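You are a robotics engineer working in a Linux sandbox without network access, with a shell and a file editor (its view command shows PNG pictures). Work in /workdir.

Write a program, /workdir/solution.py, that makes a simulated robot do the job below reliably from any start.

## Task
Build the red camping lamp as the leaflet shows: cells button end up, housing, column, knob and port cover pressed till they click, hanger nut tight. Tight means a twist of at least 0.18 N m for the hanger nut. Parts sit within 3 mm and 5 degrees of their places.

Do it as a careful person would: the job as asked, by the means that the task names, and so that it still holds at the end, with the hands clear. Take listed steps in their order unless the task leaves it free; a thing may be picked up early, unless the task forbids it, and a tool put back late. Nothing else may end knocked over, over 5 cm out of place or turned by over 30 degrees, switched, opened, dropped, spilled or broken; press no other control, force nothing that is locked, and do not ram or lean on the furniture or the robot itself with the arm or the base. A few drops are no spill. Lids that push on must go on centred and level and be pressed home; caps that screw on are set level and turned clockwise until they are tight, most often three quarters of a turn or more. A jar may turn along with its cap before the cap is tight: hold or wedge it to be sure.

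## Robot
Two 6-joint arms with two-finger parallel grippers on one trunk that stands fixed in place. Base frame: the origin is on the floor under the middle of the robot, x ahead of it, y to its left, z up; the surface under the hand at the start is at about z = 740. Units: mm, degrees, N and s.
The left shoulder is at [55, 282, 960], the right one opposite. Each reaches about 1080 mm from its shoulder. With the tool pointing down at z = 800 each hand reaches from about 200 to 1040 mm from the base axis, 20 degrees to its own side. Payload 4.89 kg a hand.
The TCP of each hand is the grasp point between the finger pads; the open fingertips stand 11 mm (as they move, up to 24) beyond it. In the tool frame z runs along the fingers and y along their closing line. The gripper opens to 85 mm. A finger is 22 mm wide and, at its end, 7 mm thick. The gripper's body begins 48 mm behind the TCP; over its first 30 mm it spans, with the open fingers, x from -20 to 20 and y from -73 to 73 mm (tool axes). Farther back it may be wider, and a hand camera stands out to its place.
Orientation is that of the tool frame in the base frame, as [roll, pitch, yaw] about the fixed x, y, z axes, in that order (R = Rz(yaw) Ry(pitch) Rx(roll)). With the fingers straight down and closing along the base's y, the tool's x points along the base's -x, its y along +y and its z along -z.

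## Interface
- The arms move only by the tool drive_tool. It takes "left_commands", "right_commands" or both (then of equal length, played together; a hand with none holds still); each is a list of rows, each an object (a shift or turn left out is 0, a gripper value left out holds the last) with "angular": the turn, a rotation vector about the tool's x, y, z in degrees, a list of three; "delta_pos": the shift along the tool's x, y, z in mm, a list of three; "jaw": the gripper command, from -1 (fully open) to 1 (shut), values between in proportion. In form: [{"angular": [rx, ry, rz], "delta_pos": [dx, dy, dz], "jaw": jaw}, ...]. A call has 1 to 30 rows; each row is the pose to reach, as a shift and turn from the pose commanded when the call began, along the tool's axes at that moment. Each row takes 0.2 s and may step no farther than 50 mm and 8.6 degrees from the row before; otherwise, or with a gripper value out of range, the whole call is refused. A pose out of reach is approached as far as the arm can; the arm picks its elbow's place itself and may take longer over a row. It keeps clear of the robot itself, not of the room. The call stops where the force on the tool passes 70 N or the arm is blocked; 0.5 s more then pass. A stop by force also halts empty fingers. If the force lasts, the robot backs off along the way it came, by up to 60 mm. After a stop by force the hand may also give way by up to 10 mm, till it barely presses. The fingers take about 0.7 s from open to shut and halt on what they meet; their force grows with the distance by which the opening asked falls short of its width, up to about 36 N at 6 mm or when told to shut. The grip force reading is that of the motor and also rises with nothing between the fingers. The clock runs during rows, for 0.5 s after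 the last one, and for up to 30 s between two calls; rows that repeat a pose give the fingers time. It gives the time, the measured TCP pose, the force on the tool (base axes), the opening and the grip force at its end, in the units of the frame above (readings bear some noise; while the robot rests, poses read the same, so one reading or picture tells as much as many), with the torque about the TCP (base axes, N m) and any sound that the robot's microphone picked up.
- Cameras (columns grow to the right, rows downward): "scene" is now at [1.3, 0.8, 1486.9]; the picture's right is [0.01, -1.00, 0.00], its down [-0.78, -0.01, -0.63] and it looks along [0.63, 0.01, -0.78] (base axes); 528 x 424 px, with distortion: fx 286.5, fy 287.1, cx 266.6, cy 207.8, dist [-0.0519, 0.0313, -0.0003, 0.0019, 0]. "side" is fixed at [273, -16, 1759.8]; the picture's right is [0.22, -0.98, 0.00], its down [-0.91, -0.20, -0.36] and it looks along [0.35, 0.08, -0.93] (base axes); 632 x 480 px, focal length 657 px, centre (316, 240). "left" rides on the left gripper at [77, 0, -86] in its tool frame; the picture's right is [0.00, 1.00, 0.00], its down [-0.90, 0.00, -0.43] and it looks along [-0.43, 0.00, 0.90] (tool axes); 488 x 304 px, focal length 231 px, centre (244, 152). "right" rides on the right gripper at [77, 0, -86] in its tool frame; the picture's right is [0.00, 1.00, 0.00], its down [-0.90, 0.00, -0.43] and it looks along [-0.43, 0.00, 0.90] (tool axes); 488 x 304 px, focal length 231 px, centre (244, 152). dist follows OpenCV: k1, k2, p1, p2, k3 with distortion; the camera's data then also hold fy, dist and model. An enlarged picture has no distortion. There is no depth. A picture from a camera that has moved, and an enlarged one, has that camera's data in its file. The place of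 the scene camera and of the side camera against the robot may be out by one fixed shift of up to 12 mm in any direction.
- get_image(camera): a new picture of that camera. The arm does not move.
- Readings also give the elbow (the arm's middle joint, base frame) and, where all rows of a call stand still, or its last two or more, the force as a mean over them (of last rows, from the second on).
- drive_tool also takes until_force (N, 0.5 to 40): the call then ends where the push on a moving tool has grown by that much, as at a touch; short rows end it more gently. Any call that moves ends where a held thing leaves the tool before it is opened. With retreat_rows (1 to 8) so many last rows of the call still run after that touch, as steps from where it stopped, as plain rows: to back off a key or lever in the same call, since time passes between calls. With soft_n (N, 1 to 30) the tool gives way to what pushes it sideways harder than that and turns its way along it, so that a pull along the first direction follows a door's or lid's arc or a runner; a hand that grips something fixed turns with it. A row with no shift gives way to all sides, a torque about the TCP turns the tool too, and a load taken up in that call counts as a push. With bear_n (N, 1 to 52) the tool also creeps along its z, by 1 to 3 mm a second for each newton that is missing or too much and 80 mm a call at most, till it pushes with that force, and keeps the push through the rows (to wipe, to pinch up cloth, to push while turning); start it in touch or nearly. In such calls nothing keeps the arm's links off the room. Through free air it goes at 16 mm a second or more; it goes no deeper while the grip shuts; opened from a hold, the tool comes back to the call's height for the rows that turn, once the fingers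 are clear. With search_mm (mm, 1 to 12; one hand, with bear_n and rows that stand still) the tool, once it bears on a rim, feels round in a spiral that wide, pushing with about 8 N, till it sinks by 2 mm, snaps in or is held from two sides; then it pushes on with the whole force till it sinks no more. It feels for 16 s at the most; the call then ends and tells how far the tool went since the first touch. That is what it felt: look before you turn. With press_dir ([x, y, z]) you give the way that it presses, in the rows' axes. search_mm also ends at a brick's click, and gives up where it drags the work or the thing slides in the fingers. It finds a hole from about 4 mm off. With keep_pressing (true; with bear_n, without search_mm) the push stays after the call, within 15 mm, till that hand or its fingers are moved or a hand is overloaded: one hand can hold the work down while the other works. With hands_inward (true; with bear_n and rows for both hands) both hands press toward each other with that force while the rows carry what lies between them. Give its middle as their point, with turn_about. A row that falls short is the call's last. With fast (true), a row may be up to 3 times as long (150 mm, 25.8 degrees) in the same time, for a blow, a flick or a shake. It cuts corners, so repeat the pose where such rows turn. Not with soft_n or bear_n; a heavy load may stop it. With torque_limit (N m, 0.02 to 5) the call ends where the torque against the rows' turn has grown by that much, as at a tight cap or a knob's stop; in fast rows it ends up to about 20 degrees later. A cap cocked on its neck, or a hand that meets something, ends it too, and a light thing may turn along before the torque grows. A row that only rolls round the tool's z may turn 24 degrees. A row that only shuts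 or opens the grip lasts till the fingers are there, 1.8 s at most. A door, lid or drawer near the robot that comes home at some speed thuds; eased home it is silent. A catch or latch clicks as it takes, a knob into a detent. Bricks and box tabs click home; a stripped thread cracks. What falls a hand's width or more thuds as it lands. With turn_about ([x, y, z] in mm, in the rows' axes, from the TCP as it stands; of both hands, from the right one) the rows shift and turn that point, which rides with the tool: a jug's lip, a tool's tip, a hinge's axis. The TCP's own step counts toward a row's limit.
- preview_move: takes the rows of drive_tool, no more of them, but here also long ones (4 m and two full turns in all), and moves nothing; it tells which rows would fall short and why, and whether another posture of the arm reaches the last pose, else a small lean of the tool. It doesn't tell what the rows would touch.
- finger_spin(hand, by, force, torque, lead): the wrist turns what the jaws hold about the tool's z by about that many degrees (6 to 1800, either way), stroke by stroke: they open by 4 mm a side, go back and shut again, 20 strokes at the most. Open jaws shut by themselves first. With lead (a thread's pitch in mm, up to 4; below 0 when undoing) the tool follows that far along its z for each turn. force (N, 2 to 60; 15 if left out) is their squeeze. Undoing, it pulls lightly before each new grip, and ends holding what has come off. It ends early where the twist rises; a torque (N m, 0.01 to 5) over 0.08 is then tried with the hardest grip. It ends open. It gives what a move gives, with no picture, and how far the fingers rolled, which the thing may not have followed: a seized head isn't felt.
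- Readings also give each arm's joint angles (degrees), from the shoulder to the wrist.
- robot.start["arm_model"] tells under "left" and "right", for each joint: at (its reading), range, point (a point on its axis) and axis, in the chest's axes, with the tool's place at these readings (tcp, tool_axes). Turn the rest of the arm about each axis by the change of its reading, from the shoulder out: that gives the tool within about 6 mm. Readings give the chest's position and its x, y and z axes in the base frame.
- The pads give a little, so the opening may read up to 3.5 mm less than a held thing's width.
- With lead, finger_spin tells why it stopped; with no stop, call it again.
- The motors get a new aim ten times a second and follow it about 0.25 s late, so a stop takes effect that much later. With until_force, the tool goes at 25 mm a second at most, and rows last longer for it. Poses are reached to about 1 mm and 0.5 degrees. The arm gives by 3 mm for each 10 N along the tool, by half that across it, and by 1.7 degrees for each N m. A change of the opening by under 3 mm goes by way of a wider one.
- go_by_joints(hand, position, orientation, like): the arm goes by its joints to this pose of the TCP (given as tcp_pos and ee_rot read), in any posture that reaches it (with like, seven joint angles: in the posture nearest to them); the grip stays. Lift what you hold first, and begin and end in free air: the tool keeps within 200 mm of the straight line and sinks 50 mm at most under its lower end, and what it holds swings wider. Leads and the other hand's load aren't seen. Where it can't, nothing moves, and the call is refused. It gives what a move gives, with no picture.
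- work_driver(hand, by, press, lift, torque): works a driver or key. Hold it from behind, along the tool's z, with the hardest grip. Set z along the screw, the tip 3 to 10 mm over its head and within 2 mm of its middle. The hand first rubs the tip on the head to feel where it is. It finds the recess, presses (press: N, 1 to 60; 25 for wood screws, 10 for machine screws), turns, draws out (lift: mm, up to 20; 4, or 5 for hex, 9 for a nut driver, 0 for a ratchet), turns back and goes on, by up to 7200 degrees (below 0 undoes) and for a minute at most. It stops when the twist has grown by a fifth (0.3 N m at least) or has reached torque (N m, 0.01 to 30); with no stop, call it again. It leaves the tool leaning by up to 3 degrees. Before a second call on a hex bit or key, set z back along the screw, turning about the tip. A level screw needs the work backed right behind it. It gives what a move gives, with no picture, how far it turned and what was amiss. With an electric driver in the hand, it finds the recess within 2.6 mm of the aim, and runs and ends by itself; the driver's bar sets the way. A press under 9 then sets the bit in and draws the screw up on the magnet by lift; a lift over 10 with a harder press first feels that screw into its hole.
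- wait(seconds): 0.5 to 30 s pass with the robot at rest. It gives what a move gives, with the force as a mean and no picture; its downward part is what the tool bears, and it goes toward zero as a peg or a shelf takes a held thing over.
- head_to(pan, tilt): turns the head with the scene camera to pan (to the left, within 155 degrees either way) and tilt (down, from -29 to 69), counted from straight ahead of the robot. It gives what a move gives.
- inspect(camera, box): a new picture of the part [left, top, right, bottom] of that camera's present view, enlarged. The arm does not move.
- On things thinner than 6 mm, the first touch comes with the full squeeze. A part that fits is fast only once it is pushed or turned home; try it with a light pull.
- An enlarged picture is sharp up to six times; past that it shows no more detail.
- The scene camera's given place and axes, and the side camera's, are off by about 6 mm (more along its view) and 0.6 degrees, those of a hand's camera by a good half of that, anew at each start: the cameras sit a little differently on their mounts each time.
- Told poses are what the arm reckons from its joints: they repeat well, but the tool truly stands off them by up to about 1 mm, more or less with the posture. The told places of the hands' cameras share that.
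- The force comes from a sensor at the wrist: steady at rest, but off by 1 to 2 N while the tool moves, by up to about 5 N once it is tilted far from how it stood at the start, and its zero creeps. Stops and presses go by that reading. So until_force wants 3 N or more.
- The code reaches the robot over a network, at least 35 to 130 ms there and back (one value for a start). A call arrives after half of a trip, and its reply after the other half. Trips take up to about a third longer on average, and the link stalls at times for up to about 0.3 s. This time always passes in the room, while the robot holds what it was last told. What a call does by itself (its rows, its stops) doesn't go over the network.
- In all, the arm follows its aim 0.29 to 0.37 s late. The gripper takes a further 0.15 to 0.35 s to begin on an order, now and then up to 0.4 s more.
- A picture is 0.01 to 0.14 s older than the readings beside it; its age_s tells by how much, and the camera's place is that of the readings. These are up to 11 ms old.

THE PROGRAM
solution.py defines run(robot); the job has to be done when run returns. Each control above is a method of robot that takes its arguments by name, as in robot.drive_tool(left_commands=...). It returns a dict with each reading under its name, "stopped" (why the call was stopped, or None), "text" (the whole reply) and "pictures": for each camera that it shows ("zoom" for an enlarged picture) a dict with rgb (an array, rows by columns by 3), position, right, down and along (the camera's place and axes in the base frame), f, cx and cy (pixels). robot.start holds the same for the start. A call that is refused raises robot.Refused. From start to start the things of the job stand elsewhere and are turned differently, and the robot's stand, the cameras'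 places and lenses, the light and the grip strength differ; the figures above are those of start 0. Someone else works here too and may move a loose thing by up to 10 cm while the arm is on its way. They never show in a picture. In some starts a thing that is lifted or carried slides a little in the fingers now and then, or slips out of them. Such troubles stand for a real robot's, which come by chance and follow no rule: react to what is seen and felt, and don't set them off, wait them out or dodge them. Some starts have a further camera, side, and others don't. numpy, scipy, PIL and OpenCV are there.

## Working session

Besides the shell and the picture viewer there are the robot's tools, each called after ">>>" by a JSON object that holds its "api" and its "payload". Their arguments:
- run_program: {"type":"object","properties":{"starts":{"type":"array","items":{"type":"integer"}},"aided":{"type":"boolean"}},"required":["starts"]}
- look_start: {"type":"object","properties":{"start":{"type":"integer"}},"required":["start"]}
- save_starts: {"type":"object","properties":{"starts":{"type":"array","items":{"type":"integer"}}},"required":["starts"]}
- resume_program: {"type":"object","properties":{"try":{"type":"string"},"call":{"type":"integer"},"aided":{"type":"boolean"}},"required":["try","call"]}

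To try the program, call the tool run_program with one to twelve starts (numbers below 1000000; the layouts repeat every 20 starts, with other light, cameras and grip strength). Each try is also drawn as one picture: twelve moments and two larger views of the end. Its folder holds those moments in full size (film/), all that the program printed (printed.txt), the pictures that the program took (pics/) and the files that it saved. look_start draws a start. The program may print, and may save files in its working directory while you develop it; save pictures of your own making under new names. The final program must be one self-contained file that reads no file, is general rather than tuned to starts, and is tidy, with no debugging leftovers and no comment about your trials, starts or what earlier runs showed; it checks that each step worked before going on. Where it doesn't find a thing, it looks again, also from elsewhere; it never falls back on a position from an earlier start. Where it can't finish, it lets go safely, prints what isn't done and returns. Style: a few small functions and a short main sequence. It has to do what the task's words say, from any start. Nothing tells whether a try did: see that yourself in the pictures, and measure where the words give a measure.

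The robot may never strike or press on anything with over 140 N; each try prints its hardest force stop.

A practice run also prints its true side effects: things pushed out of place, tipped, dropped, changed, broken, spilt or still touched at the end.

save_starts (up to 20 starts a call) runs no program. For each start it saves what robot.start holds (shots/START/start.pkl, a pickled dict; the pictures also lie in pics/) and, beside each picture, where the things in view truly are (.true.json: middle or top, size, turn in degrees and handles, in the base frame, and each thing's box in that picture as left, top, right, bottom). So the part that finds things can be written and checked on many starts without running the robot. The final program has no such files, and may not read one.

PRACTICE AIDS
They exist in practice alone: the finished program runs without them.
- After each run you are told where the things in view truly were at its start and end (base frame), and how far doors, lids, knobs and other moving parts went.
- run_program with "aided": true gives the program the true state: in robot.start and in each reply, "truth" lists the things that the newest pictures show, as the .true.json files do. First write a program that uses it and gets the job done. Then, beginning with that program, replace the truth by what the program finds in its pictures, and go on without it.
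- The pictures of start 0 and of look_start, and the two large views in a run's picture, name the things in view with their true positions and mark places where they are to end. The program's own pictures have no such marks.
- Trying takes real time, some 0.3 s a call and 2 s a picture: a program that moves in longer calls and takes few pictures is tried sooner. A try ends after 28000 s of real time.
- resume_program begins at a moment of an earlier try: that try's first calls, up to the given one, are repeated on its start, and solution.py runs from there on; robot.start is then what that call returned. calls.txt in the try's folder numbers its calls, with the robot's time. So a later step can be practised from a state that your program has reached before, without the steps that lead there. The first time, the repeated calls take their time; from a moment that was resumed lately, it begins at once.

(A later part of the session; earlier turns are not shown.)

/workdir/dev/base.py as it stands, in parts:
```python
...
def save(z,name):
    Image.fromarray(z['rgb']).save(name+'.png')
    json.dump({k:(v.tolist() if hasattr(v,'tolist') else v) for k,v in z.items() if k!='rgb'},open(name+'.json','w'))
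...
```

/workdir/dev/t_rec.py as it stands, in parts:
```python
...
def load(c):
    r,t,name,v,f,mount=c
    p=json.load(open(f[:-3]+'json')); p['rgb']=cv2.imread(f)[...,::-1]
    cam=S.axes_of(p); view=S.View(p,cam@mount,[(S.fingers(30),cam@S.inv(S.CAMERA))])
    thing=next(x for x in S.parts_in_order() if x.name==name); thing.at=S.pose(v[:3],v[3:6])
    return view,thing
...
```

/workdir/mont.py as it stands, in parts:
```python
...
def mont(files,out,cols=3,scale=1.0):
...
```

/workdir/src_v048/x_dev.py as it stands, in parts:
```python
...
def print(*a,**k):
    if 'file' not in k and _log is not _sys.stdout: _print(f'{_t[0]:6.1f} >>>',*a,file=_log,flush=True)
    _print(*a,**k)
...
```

```bash
cd /workdir && ls runs/048_start634 && ls runs/048_start634/pics | wc -l && ls runs/048_start634/film && head -c 1500 runs/048_start634/calls.txt && echo ... && tail -n 22 runs/048_start634/calls.txt | cut -c1-260
```

```text
calls.txt
film
film.png
pics
printed.txt
solution.py
258
00_0s.png
01_37s.png
02_81s.png
03_127s.png
04_184s.png
05_230s.png
06_329s.png
07_408s.png
08_565s.png
09_784s.png
10_870s.png
11_970s.png
1 2.8 s drive_tool
2 2.8 s inspect
3 3.4 s inspect
4 6.0 s drive_tool
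5 6.1 s inspect
6 6.8 s inspect
7 8.8 s drive_tool
8 8.9 s inspect
9 11.0 s drive_tool
10 11.1 s inspect
11 13.2 s drive_tool
12 13.3 s inspect
13 15.8 s drive_tool
14 15.9 s inspect
15 18.1 s drive_tool
16 18.1 s inspect
17 20.3 s drive_tool
18 20.3 s inspect
19 23.3 s drive_tool
20 25.2 s drive_tool
21 25.3 s inspect
22 27.4 s drive_tool
23 27.5 s inspect
24 29.6 s drive_tool
25 29.7 s inspect
26 32.3 s drive_tool
27 32.3 s inspect
28 34.5 s drive_tool
29 34.5 s inspect
30 36.7 s drive_tool
31 36.7 s inspect
32 57.9 s drive_tool
33 61.7 s drive_tool
34 61.7 s inspect
35 69.0 s drive_tool
36 69.0 s inspect
37 72.6 s drive_tool
38 74.8 s drive_tool
39 76.1 s drive_tool
40 77.6 s drive_tool
41 80.6 s drive_tool
42 80.7 s inspect
43 82.2 s drive_tool
44 82.2 s inspect
45 82.5 s inspect
46 83.7 s drive_tool
47 84.8 s drive_tool
48 86.0 s drive_tool
49 88.2 s drive_tool
50 90.1 s drive_tool
51 91.9 s drive_tool
52 93.2 s drive_tool
53 93.3 s inspect
54 96.2 s drive_tool
55 96.3 s inspect
56 100.2 s drive_tool
57 102.4 s drive_tool
58 103.9 s drive_tool
59 105.4 s drive_tool
60 109.7 s drive_tool
61 109.8 s inspect
62 111.2 s drive_tool
63 111.3 s inspect
64 111.5 s inspect
65 112.7 s drive_tool
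66 113.9 s drive_tool
67 115.0 s drive_tool
68 117.2 s drive_tool
69 119.2 s drive_tool
70 121.8 s drive_tool
71 123.2 s drive_tool
72 123.2 s inspect
73 126.8 s drive_tool
74 126.9 s inspect
75 134.6 s drive_tool
76 136...
472 933.8 s drive_tool
473 934.9 s drive_tool
474 936.6 s drive_tool
475 938.6 s drive_tool
476 943.3 s drive_tool
477 944.9 s drive_tool
478 946.4 s drive_tool
479 947.6 s drive_tool
480 950.1 s drive_tool
481 951.3 s drive_tool
482 953.0 s drive_tool
483 954.9 s drive_tool
484 956.0 s drive_tool
485 957.1 s drive_tool
486 958.2 s drive_tool
487 959.4 s drive_tool
488 960.6 s drive_tool
489 961.7 s drive_tool
490 963.9 s drive_tool
491 965.4 s drive_tool
492 965.5 s inspect
493 969.7 s drive_tool
```

View /workdir/runs/048_start634/film.png

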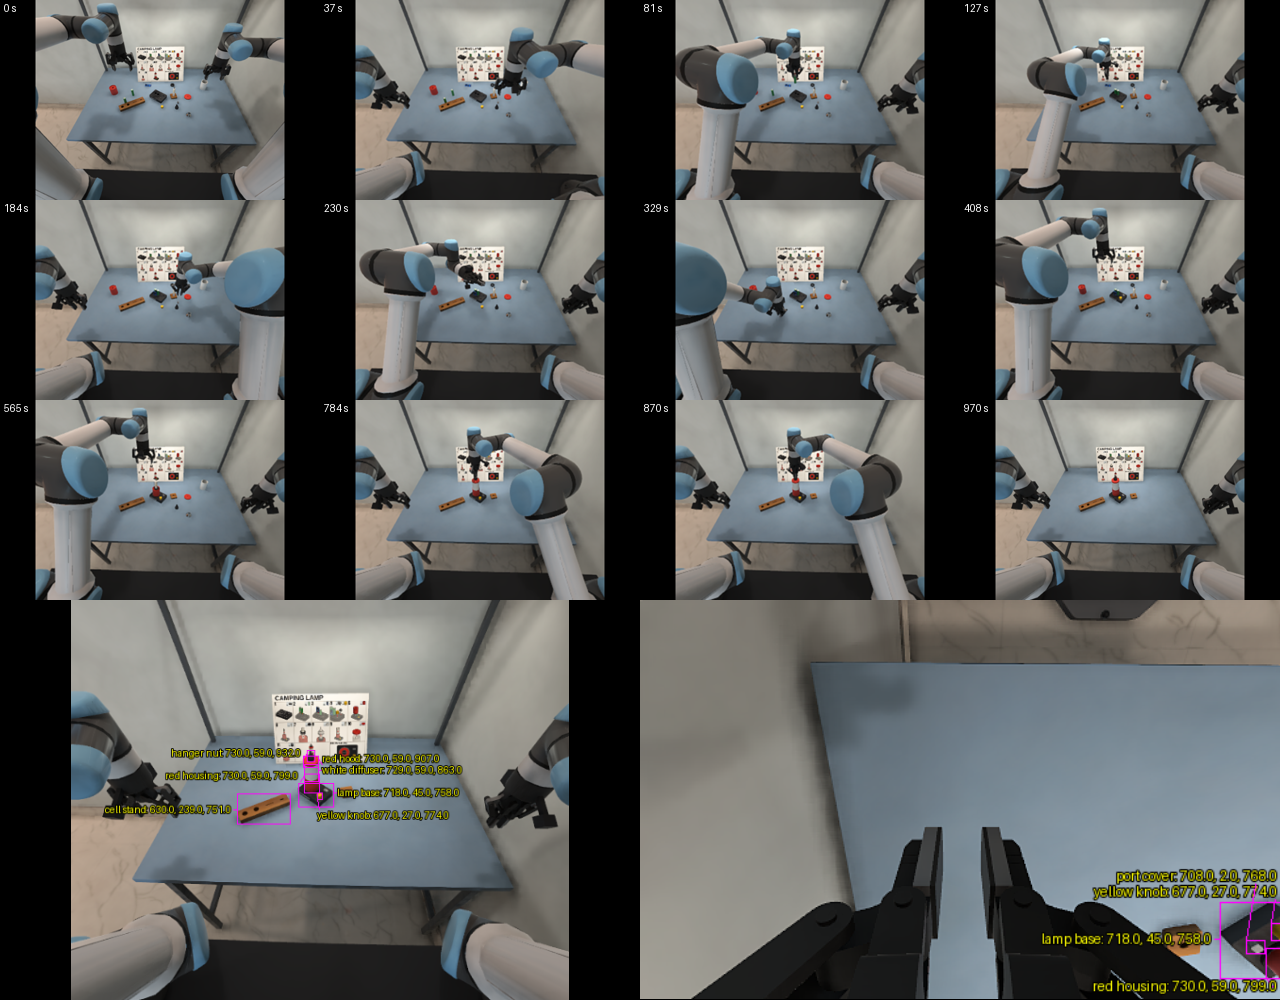

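```bash
cd /workdir && ls runs/048_start633/pics | head -80 | tr '\n' ' '; echo; cat runs/048_start633/pics/$(ls runs/048_start633/pics | grep json | sed -n 30p) | head -c 800; echo; ls dev; cat mont.py
```

```text
000_left.json 000_left.png 000_right.json 000_right.png 000_scene.json 000_scene.png 000_side.json 000_side.png 002_zoom.json 002_zoom.png 003_zoom.json 003_zoom.png 006_zoom.json 006_zoom.png 007_zoom.json 007_zoom.png 009_zoom.json 009_zoom.png 012_zoom.json 012_zoom.png 014_zoom.json 014_zoom.png 016_zoom.json 016_zoom.png 019_zoom.json 019_zoom.png 021_zoom.json 021_zoom.png 025_zoom.json 025_zoom.png 027_zoom.json 027_zoom.png 030_zoom.json 030_zoom.png 032_zoom.json 032_zoom.png 034_zoom.json 034_zoom.png 037_zoom.json 037_zoom.png 041_zoom.json 041_zoom.png 044_zoom.json 044_zoom.png 052_zoom.json 052_zoom.png 054_zoom.json 054_zoom.png 055_zoom.json 055_zoom.png 065_zoom.json 065_zoom.png 068_zoom.json 068_zoom.png 076_zoom.json 076_zoom.png 078_zoom.json 078_zoom.png 079_zoom.json 079_zoom.png 088_zoom.json 088_zoom.png 091_zoom.json 091_zoom.png 099_zoom.json 099_zoom.png 105_zoom.json 105_zoom.png 112_zoom.json 112_zoom.png 115_zoom.json 115_zoom.png 124_zoom.json 124_zoom.png 126_zoom.json 126_zoom.png 127_zoom.json 127_zoom.png 136_zoom.json 136_zoom.png 
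{"position": [439.7, 6.9, 948.2], "right": [-0.0464, 0.999, -0.0024], "down": [0.9009, 0.0429, 0.432], "along": [0.4316, 0.0179, -0.9019], "f": 433.6, "cx": 234.6, "cy": 191.4, "age_s": 0.098}
allfake.sh
base.py
base_fit.json
c1.py
c2.py
c3.py
c4.py
c5.py
c6.py
c7.py
data.py
e1.py
e10.py
e11.py
e12.py
e13.py
e14.py
e15.py
e2.py
e3.py
e5.py
e6.py
e7.py
e8.py
e9.py
ed.py
ev.sh
fake.py
geo.py
m1.py
m2.py
m3.py
m4.py
m5.py
mis.sh
p1.py
p2.py
p3.py
p4.py
p5.py
sets.pkl
sum.py
t_193.py
t_526.py
t_board.py
t_box.py
t_box2.py
t_cal.py
t_cams.py
t_cast.py
t_cells.py
t_col.py
t_cov.py
t_dif.py
t_edge.py
t_edge2.py
t_fake.py
t_hold.py
t_hold2.py
t_hold3.py
t_old.py
t_rand.py
t_reach.py
t_rec.py
t_ring.py
t_show.py
t_stray.py
t_surv.py
t_surv2.py
t_tone.py
t_tone2.py
t_wall.py
import sys
from PIL import Image, ImageDraw
import os
def mont(files,out,cols=3,scale=1.0):
    ims=[Image.open(f).convert('RGB') for f in files]
    w=int(max(i.width for i in ims)*scale); h=int(max(i.height for i in ims)*scale)
    W=Image.new('RGB',(w*cols,h*((len(ims)+cols-1)//cols)))
    for i,(f,im) in enumerate(zip(files,ims)):
        if scale!=1: im=im.resize((int(im.width*scale),int(im.height*scale)),Image.LANCZOS)
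        ImageDraw.Draw(im).text((2,2),os.path.basename(f),fill=(255,255,0))
        W.paste(im,((i%cols)*w,(i//cols)*h))
    W.save(out)
if __name__=='__main__':
    mont(sys.argv[3:],'pics/a.png',int(sys.argv[1]),float(sys.argv[2]))
```

```bash
cd /workdir && python3 - <<'E'
import glob,os
from PIL import Image, ImageDraw
import mont
files=[];ends=[]
for s in range(632,644):
    d=f'runs/048_start{s}/pics/'
    ns=sorted(int(os.path.basename(f)[:3]) for f in glob.glob(d+'*_zoom.png'))
    pairs=[n+1 for n in ns if n+1 in ns and n>12]
    os.makedirs('pics/chk',exist_ok=True)
    f=f'pics/chk/{s}.png'; Image.open(d+f'{pairs[2]:03d}_zoom.png').save(f); files.append(f)
    f=f'pics/chk/e{s}.png'; Image.open(d+f'{ns[-1]:03d}_zoom.png').save(f); ends.append(f)
mont.mont(files,'pics/a.png',3,0.9)
mont.mont(ends,'pics/b.png',4,0.7)
E
```

```text
(no output)
```

View /workdir/pics/a.png

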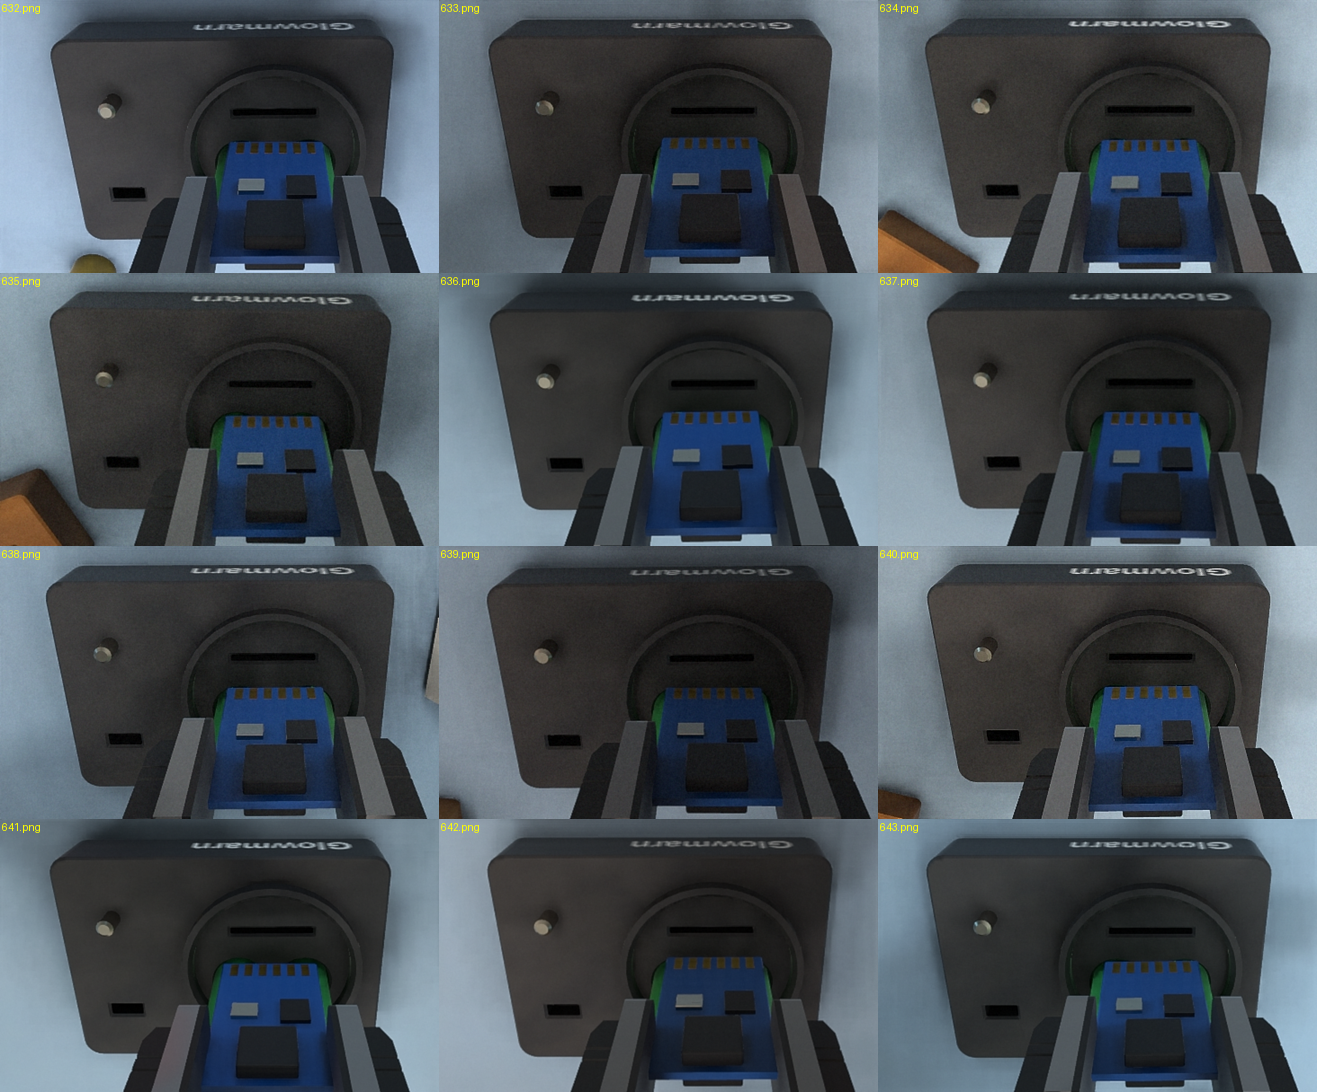

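View /workdir/pics/b.png

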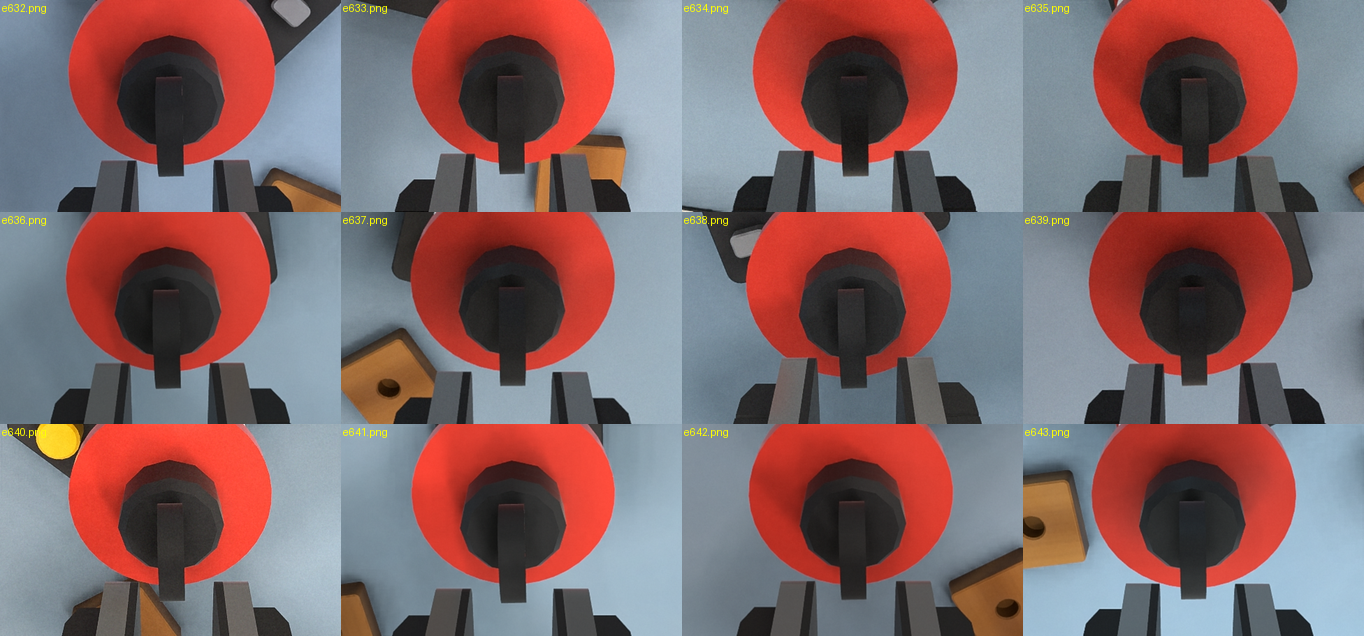

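```bash
cd /workdir && python3 - <<'E'
import glob,os
from PIL import Image, ImageDraw
import mont
files=[]
for s in range(632,644):
    d=f'runs/048_start{s}/pics/'
    ns=sorted(int(os.path.basename(f)[:3]) for f in glob.glob(d+'*_zoom.png'))
    pairs=[n+1 for n in ns if n+1 in ns and n>12]
    for k in (1,2):
        n=ns[ns.index(pairs[k])+1]
        f=f'pics/chk/{s}_{k}.png'; Image.open(d+f'{n:03d}_zoom.png').save(f); files.append(f)
mont.mont(files,'pics/a.png',6,0.5)
E
```

```text
(no output)
```

View /workdir/pics/a.png

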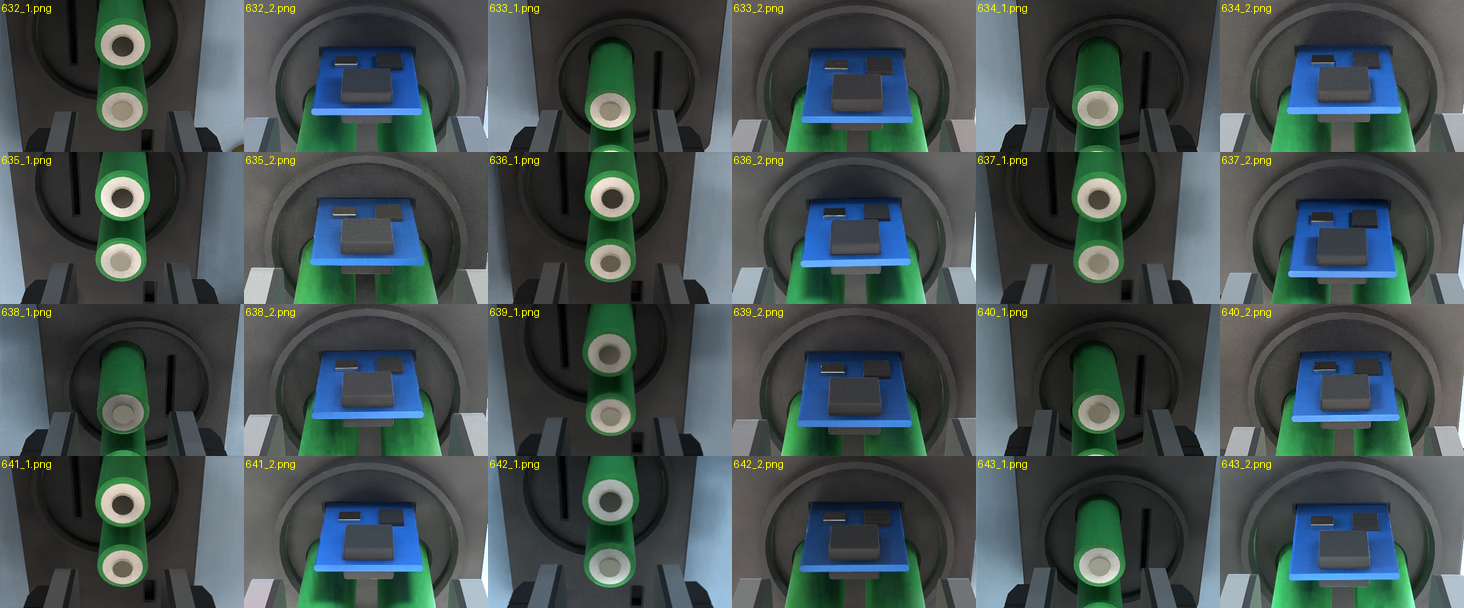

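```bash
cd /workdir && python3 - <<'E'
import glob,os
from PIL import Image, ImageDraw
import mont
files=[]
for s in (633,634,638,640,643):
    d=f'runs/048_start{s}/pics/'
    ns=sorted(int(os.path.basename(f)[:3]) for f in glob.glob(d+'*_zoom.png'))
    pairs=[n+1 for n in ns if n+1 in ns and n>12]
    n=ns[ns.index(pairs[0])+1]
    f=f'pics/chk/{s}_0.png'; Image.open(d+f'{n:03d}_zoom.png').save(f); files.append(f)
mont.mont(files,'pics/a.png',5,0.5)
import json
for s in (632,634,635,636,643):
    d=f'runs/048_start{s}/pics/'
    out=[]
    for f in sorted(glob.glob(d+'*_zoom.json')):
        j=json.load(open(f)); out.append(os.path.basename(f)[:3]+('s' if j['position'][2]>1115 and abs(j['f']-290)<3 else ''))
    print(s,' '.join(out))
E
```

```text
632 002 003 006 007 009s 011s 014s 016s 018s 021s 024s 027s 029s 031s 034s 036s 039 043 051 053 054 064 066 075 077 078 087 090 099 102 114 116 117 126 130 137 139 140 149 153 160 162 163 172 175 182s 184s 186s 189s 191s 193s 196s 198s 200s 203s 205s 207s 210 213 221 223 224 233 236 243 245 246 254 257 263 264 270 273 275 281 282 288 291 293 300 301 310 312 319 320 328 330 338 339 441
634 002 003 006 007 009s 011s 014s 016s 019s 021s 025s 027s 030s 032s 034s 037s 041 044 052 054 055 065 067 075 077 078 087 090 099 101 111 113 114 123 126 135 138 150 152 153 164 170s 172s 174s 176s 179s 181s 184s 186s 188s 191s 193s 195s 199 200 202 209 211 212 221 224 231 233 234 243 246 248s 250s 252s 255s 257s 259s 262s 264s 266s 268s 270s 273s 276 279 285 287 288 297 300 307 309 310 318 320 327 328 333 336 339s 341s 343s 346s 348s 350s 353s 355s 357s 359s 361s 363s 367 368 371 378 379 384 387 389 395 396 407 409 416 417 425 427 435 436 544
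635 002 003 006 007 009s 011s 014s 016s 018s 021s 024s 027s 029s 031s 034s 036s 040 043 051 053 054 064 066 074 076 077 086 089 097 099 110 113 114 123 125 132 134 135 144 148 155 157 158 167 169 171s 174s 176s 178s 180s 182s 186s 188s 190s 192s 194s 196s 200 202 209 211 212 221 224 231 233 234 242 245 251 252 258 261 263 270 271 276 279 281 288 289 298 301 307 308 317 319 321 329 330 431
636 002 003 006 007 009s 011s 014s 016s 018s 021s 024s 027s 029s 031s 034s 036s 040 043 051 053 054 064 066 074 076 077 086 089 098 104 113 115 126 128 129 138 142 144 151 157 164 166 167 176 181 187 189 190 199 202 209 211 212 221 224 231 233 234 242 245 251 258 264s 266s 269s 271s 273s 275s 278s 280s 282s 284s 286s 289s 292 293 296 302 303 308 311 315 321 322 327 331 333 340 347 353 354 364 367 373 374 383 385 387 395 396 495
643 002 003 006 007 009s 012s 014s 017s 019s 021s 025s 027s 030s 032s 035s 037s 040 043 051 053 054 064 066 074 076 077 087 091 100 102 113 115 116 125 128 131 138 140 141 150 154 161 163 164 173 175 182 184 185 194 197 204 206 207 216 218 225 226 231 234 238 246 247 252 255 257 264 265 275 277 283 284 293 295 303s 305s 307s 309s 311s 313s 317s 319s 321s 323s 325s 327s 329 332 339 340 448
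```

View /workdir/pics/a.png

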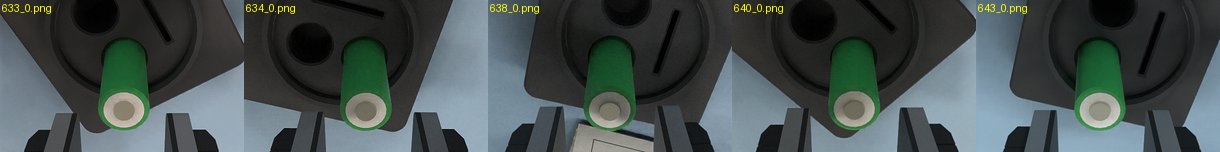

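```bash
cd /workdir && R=runs/048_start; python3 mont.py 5 0.6 ${R}634/pics/{135,138,150,152,153,164,199,200,202,209,211,212,221,243,246,276,327,328,333,336,367,368,371,378,379}_zoom.png && cp pics/a.png pics/b.png && python3 mont.py 5 0.6 ${R}632/pics/{172,175,210,213,221}_zoom.png ${R}636/pics/{251,258,292,293,296}_zoom.png ${R}643/pics/{293,295,329,332,339}_zoom.png ${R}635/pics/{167,169,200,202,209}_zoom.png
```

```text
(no output)
```

View /workdir/pics/b.png

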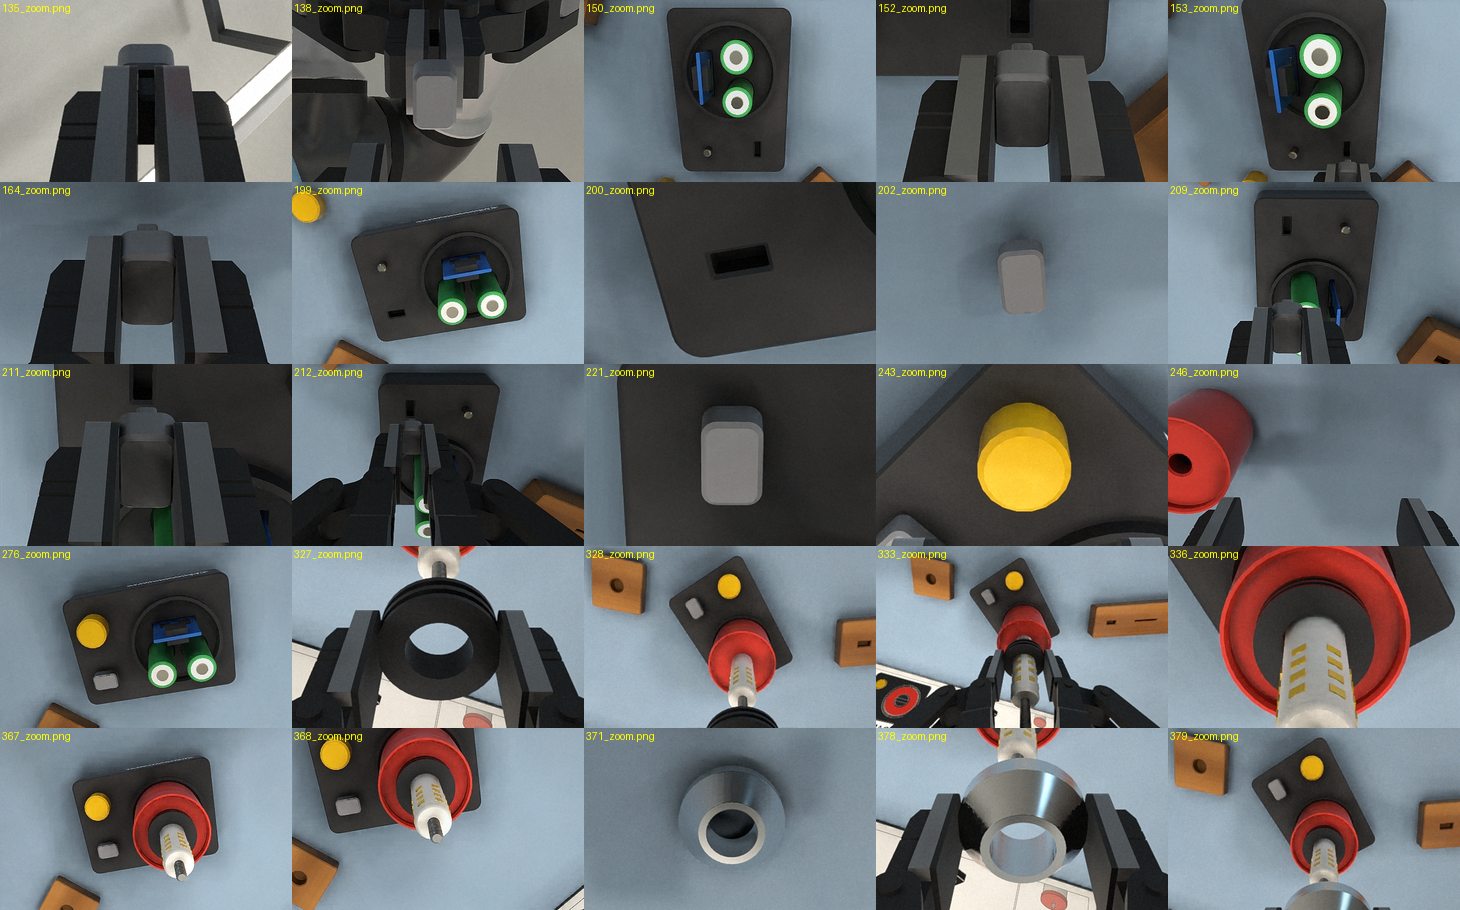

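View /workdir/pics/a.png

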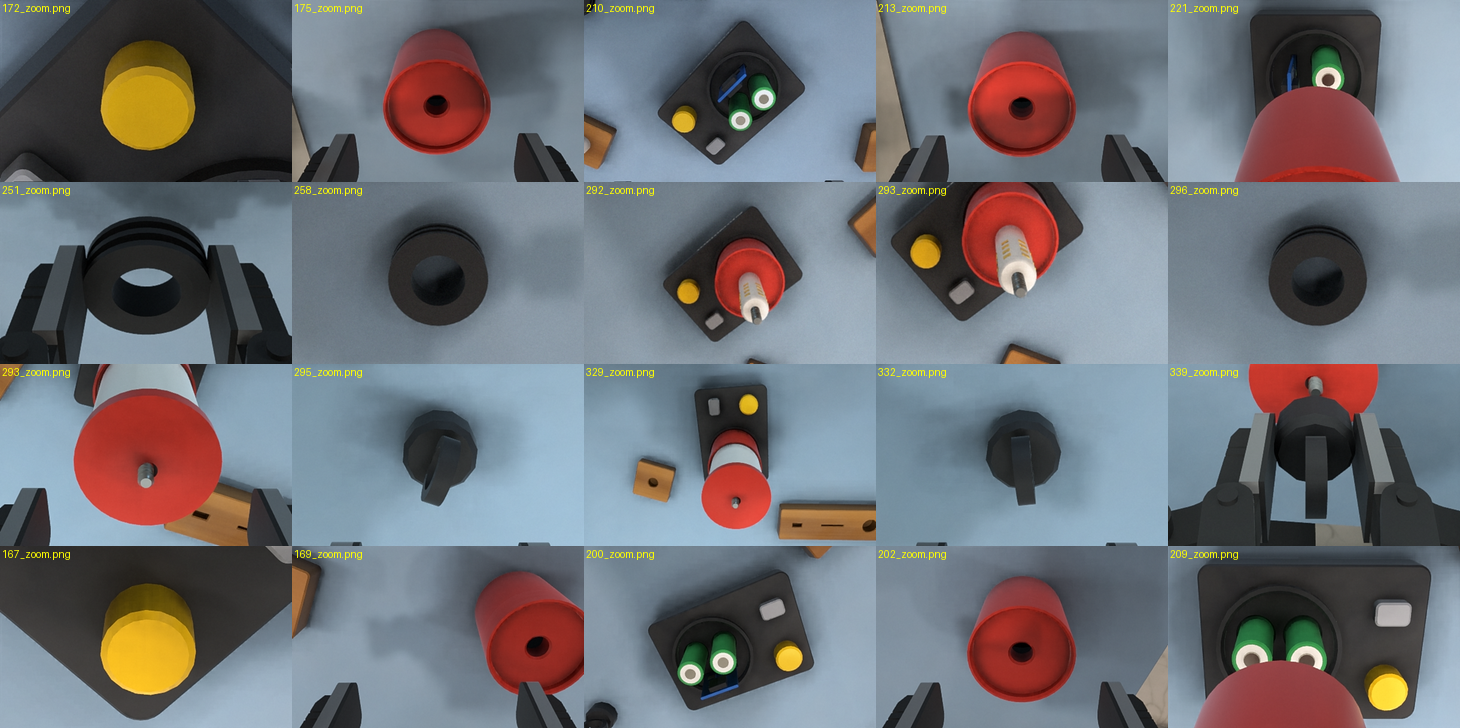

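```bash
cd /workdir && python3 - <<'E'
import json,numpy as np
def c(s,n,z):
    j=json.load(open(f'runs/048_start{s}/pics/{n}_zoom.json'))
    r=np.array(j['along'])+np.array(j['right'])*(244-j['cx'])/j['f']+np.array(j['down'])*(152-j['cy'])/j['f']
    p=np.array(j['position']); return (p+r*(z-p[2])/r[2]).round()[:2]
for s,a,b,z in((632,175,213,775),(636,258,296,746),(643,295,332,758)): print(s,c(s,a,z),c(s,b,z))
E
cmp solution.py final_v048.py
```

```text
632 [753. 255.] [833. 235.]
636 [583.  60.] [601. 107.]
643 [ 573. -296.] [ 579. -359.]
```

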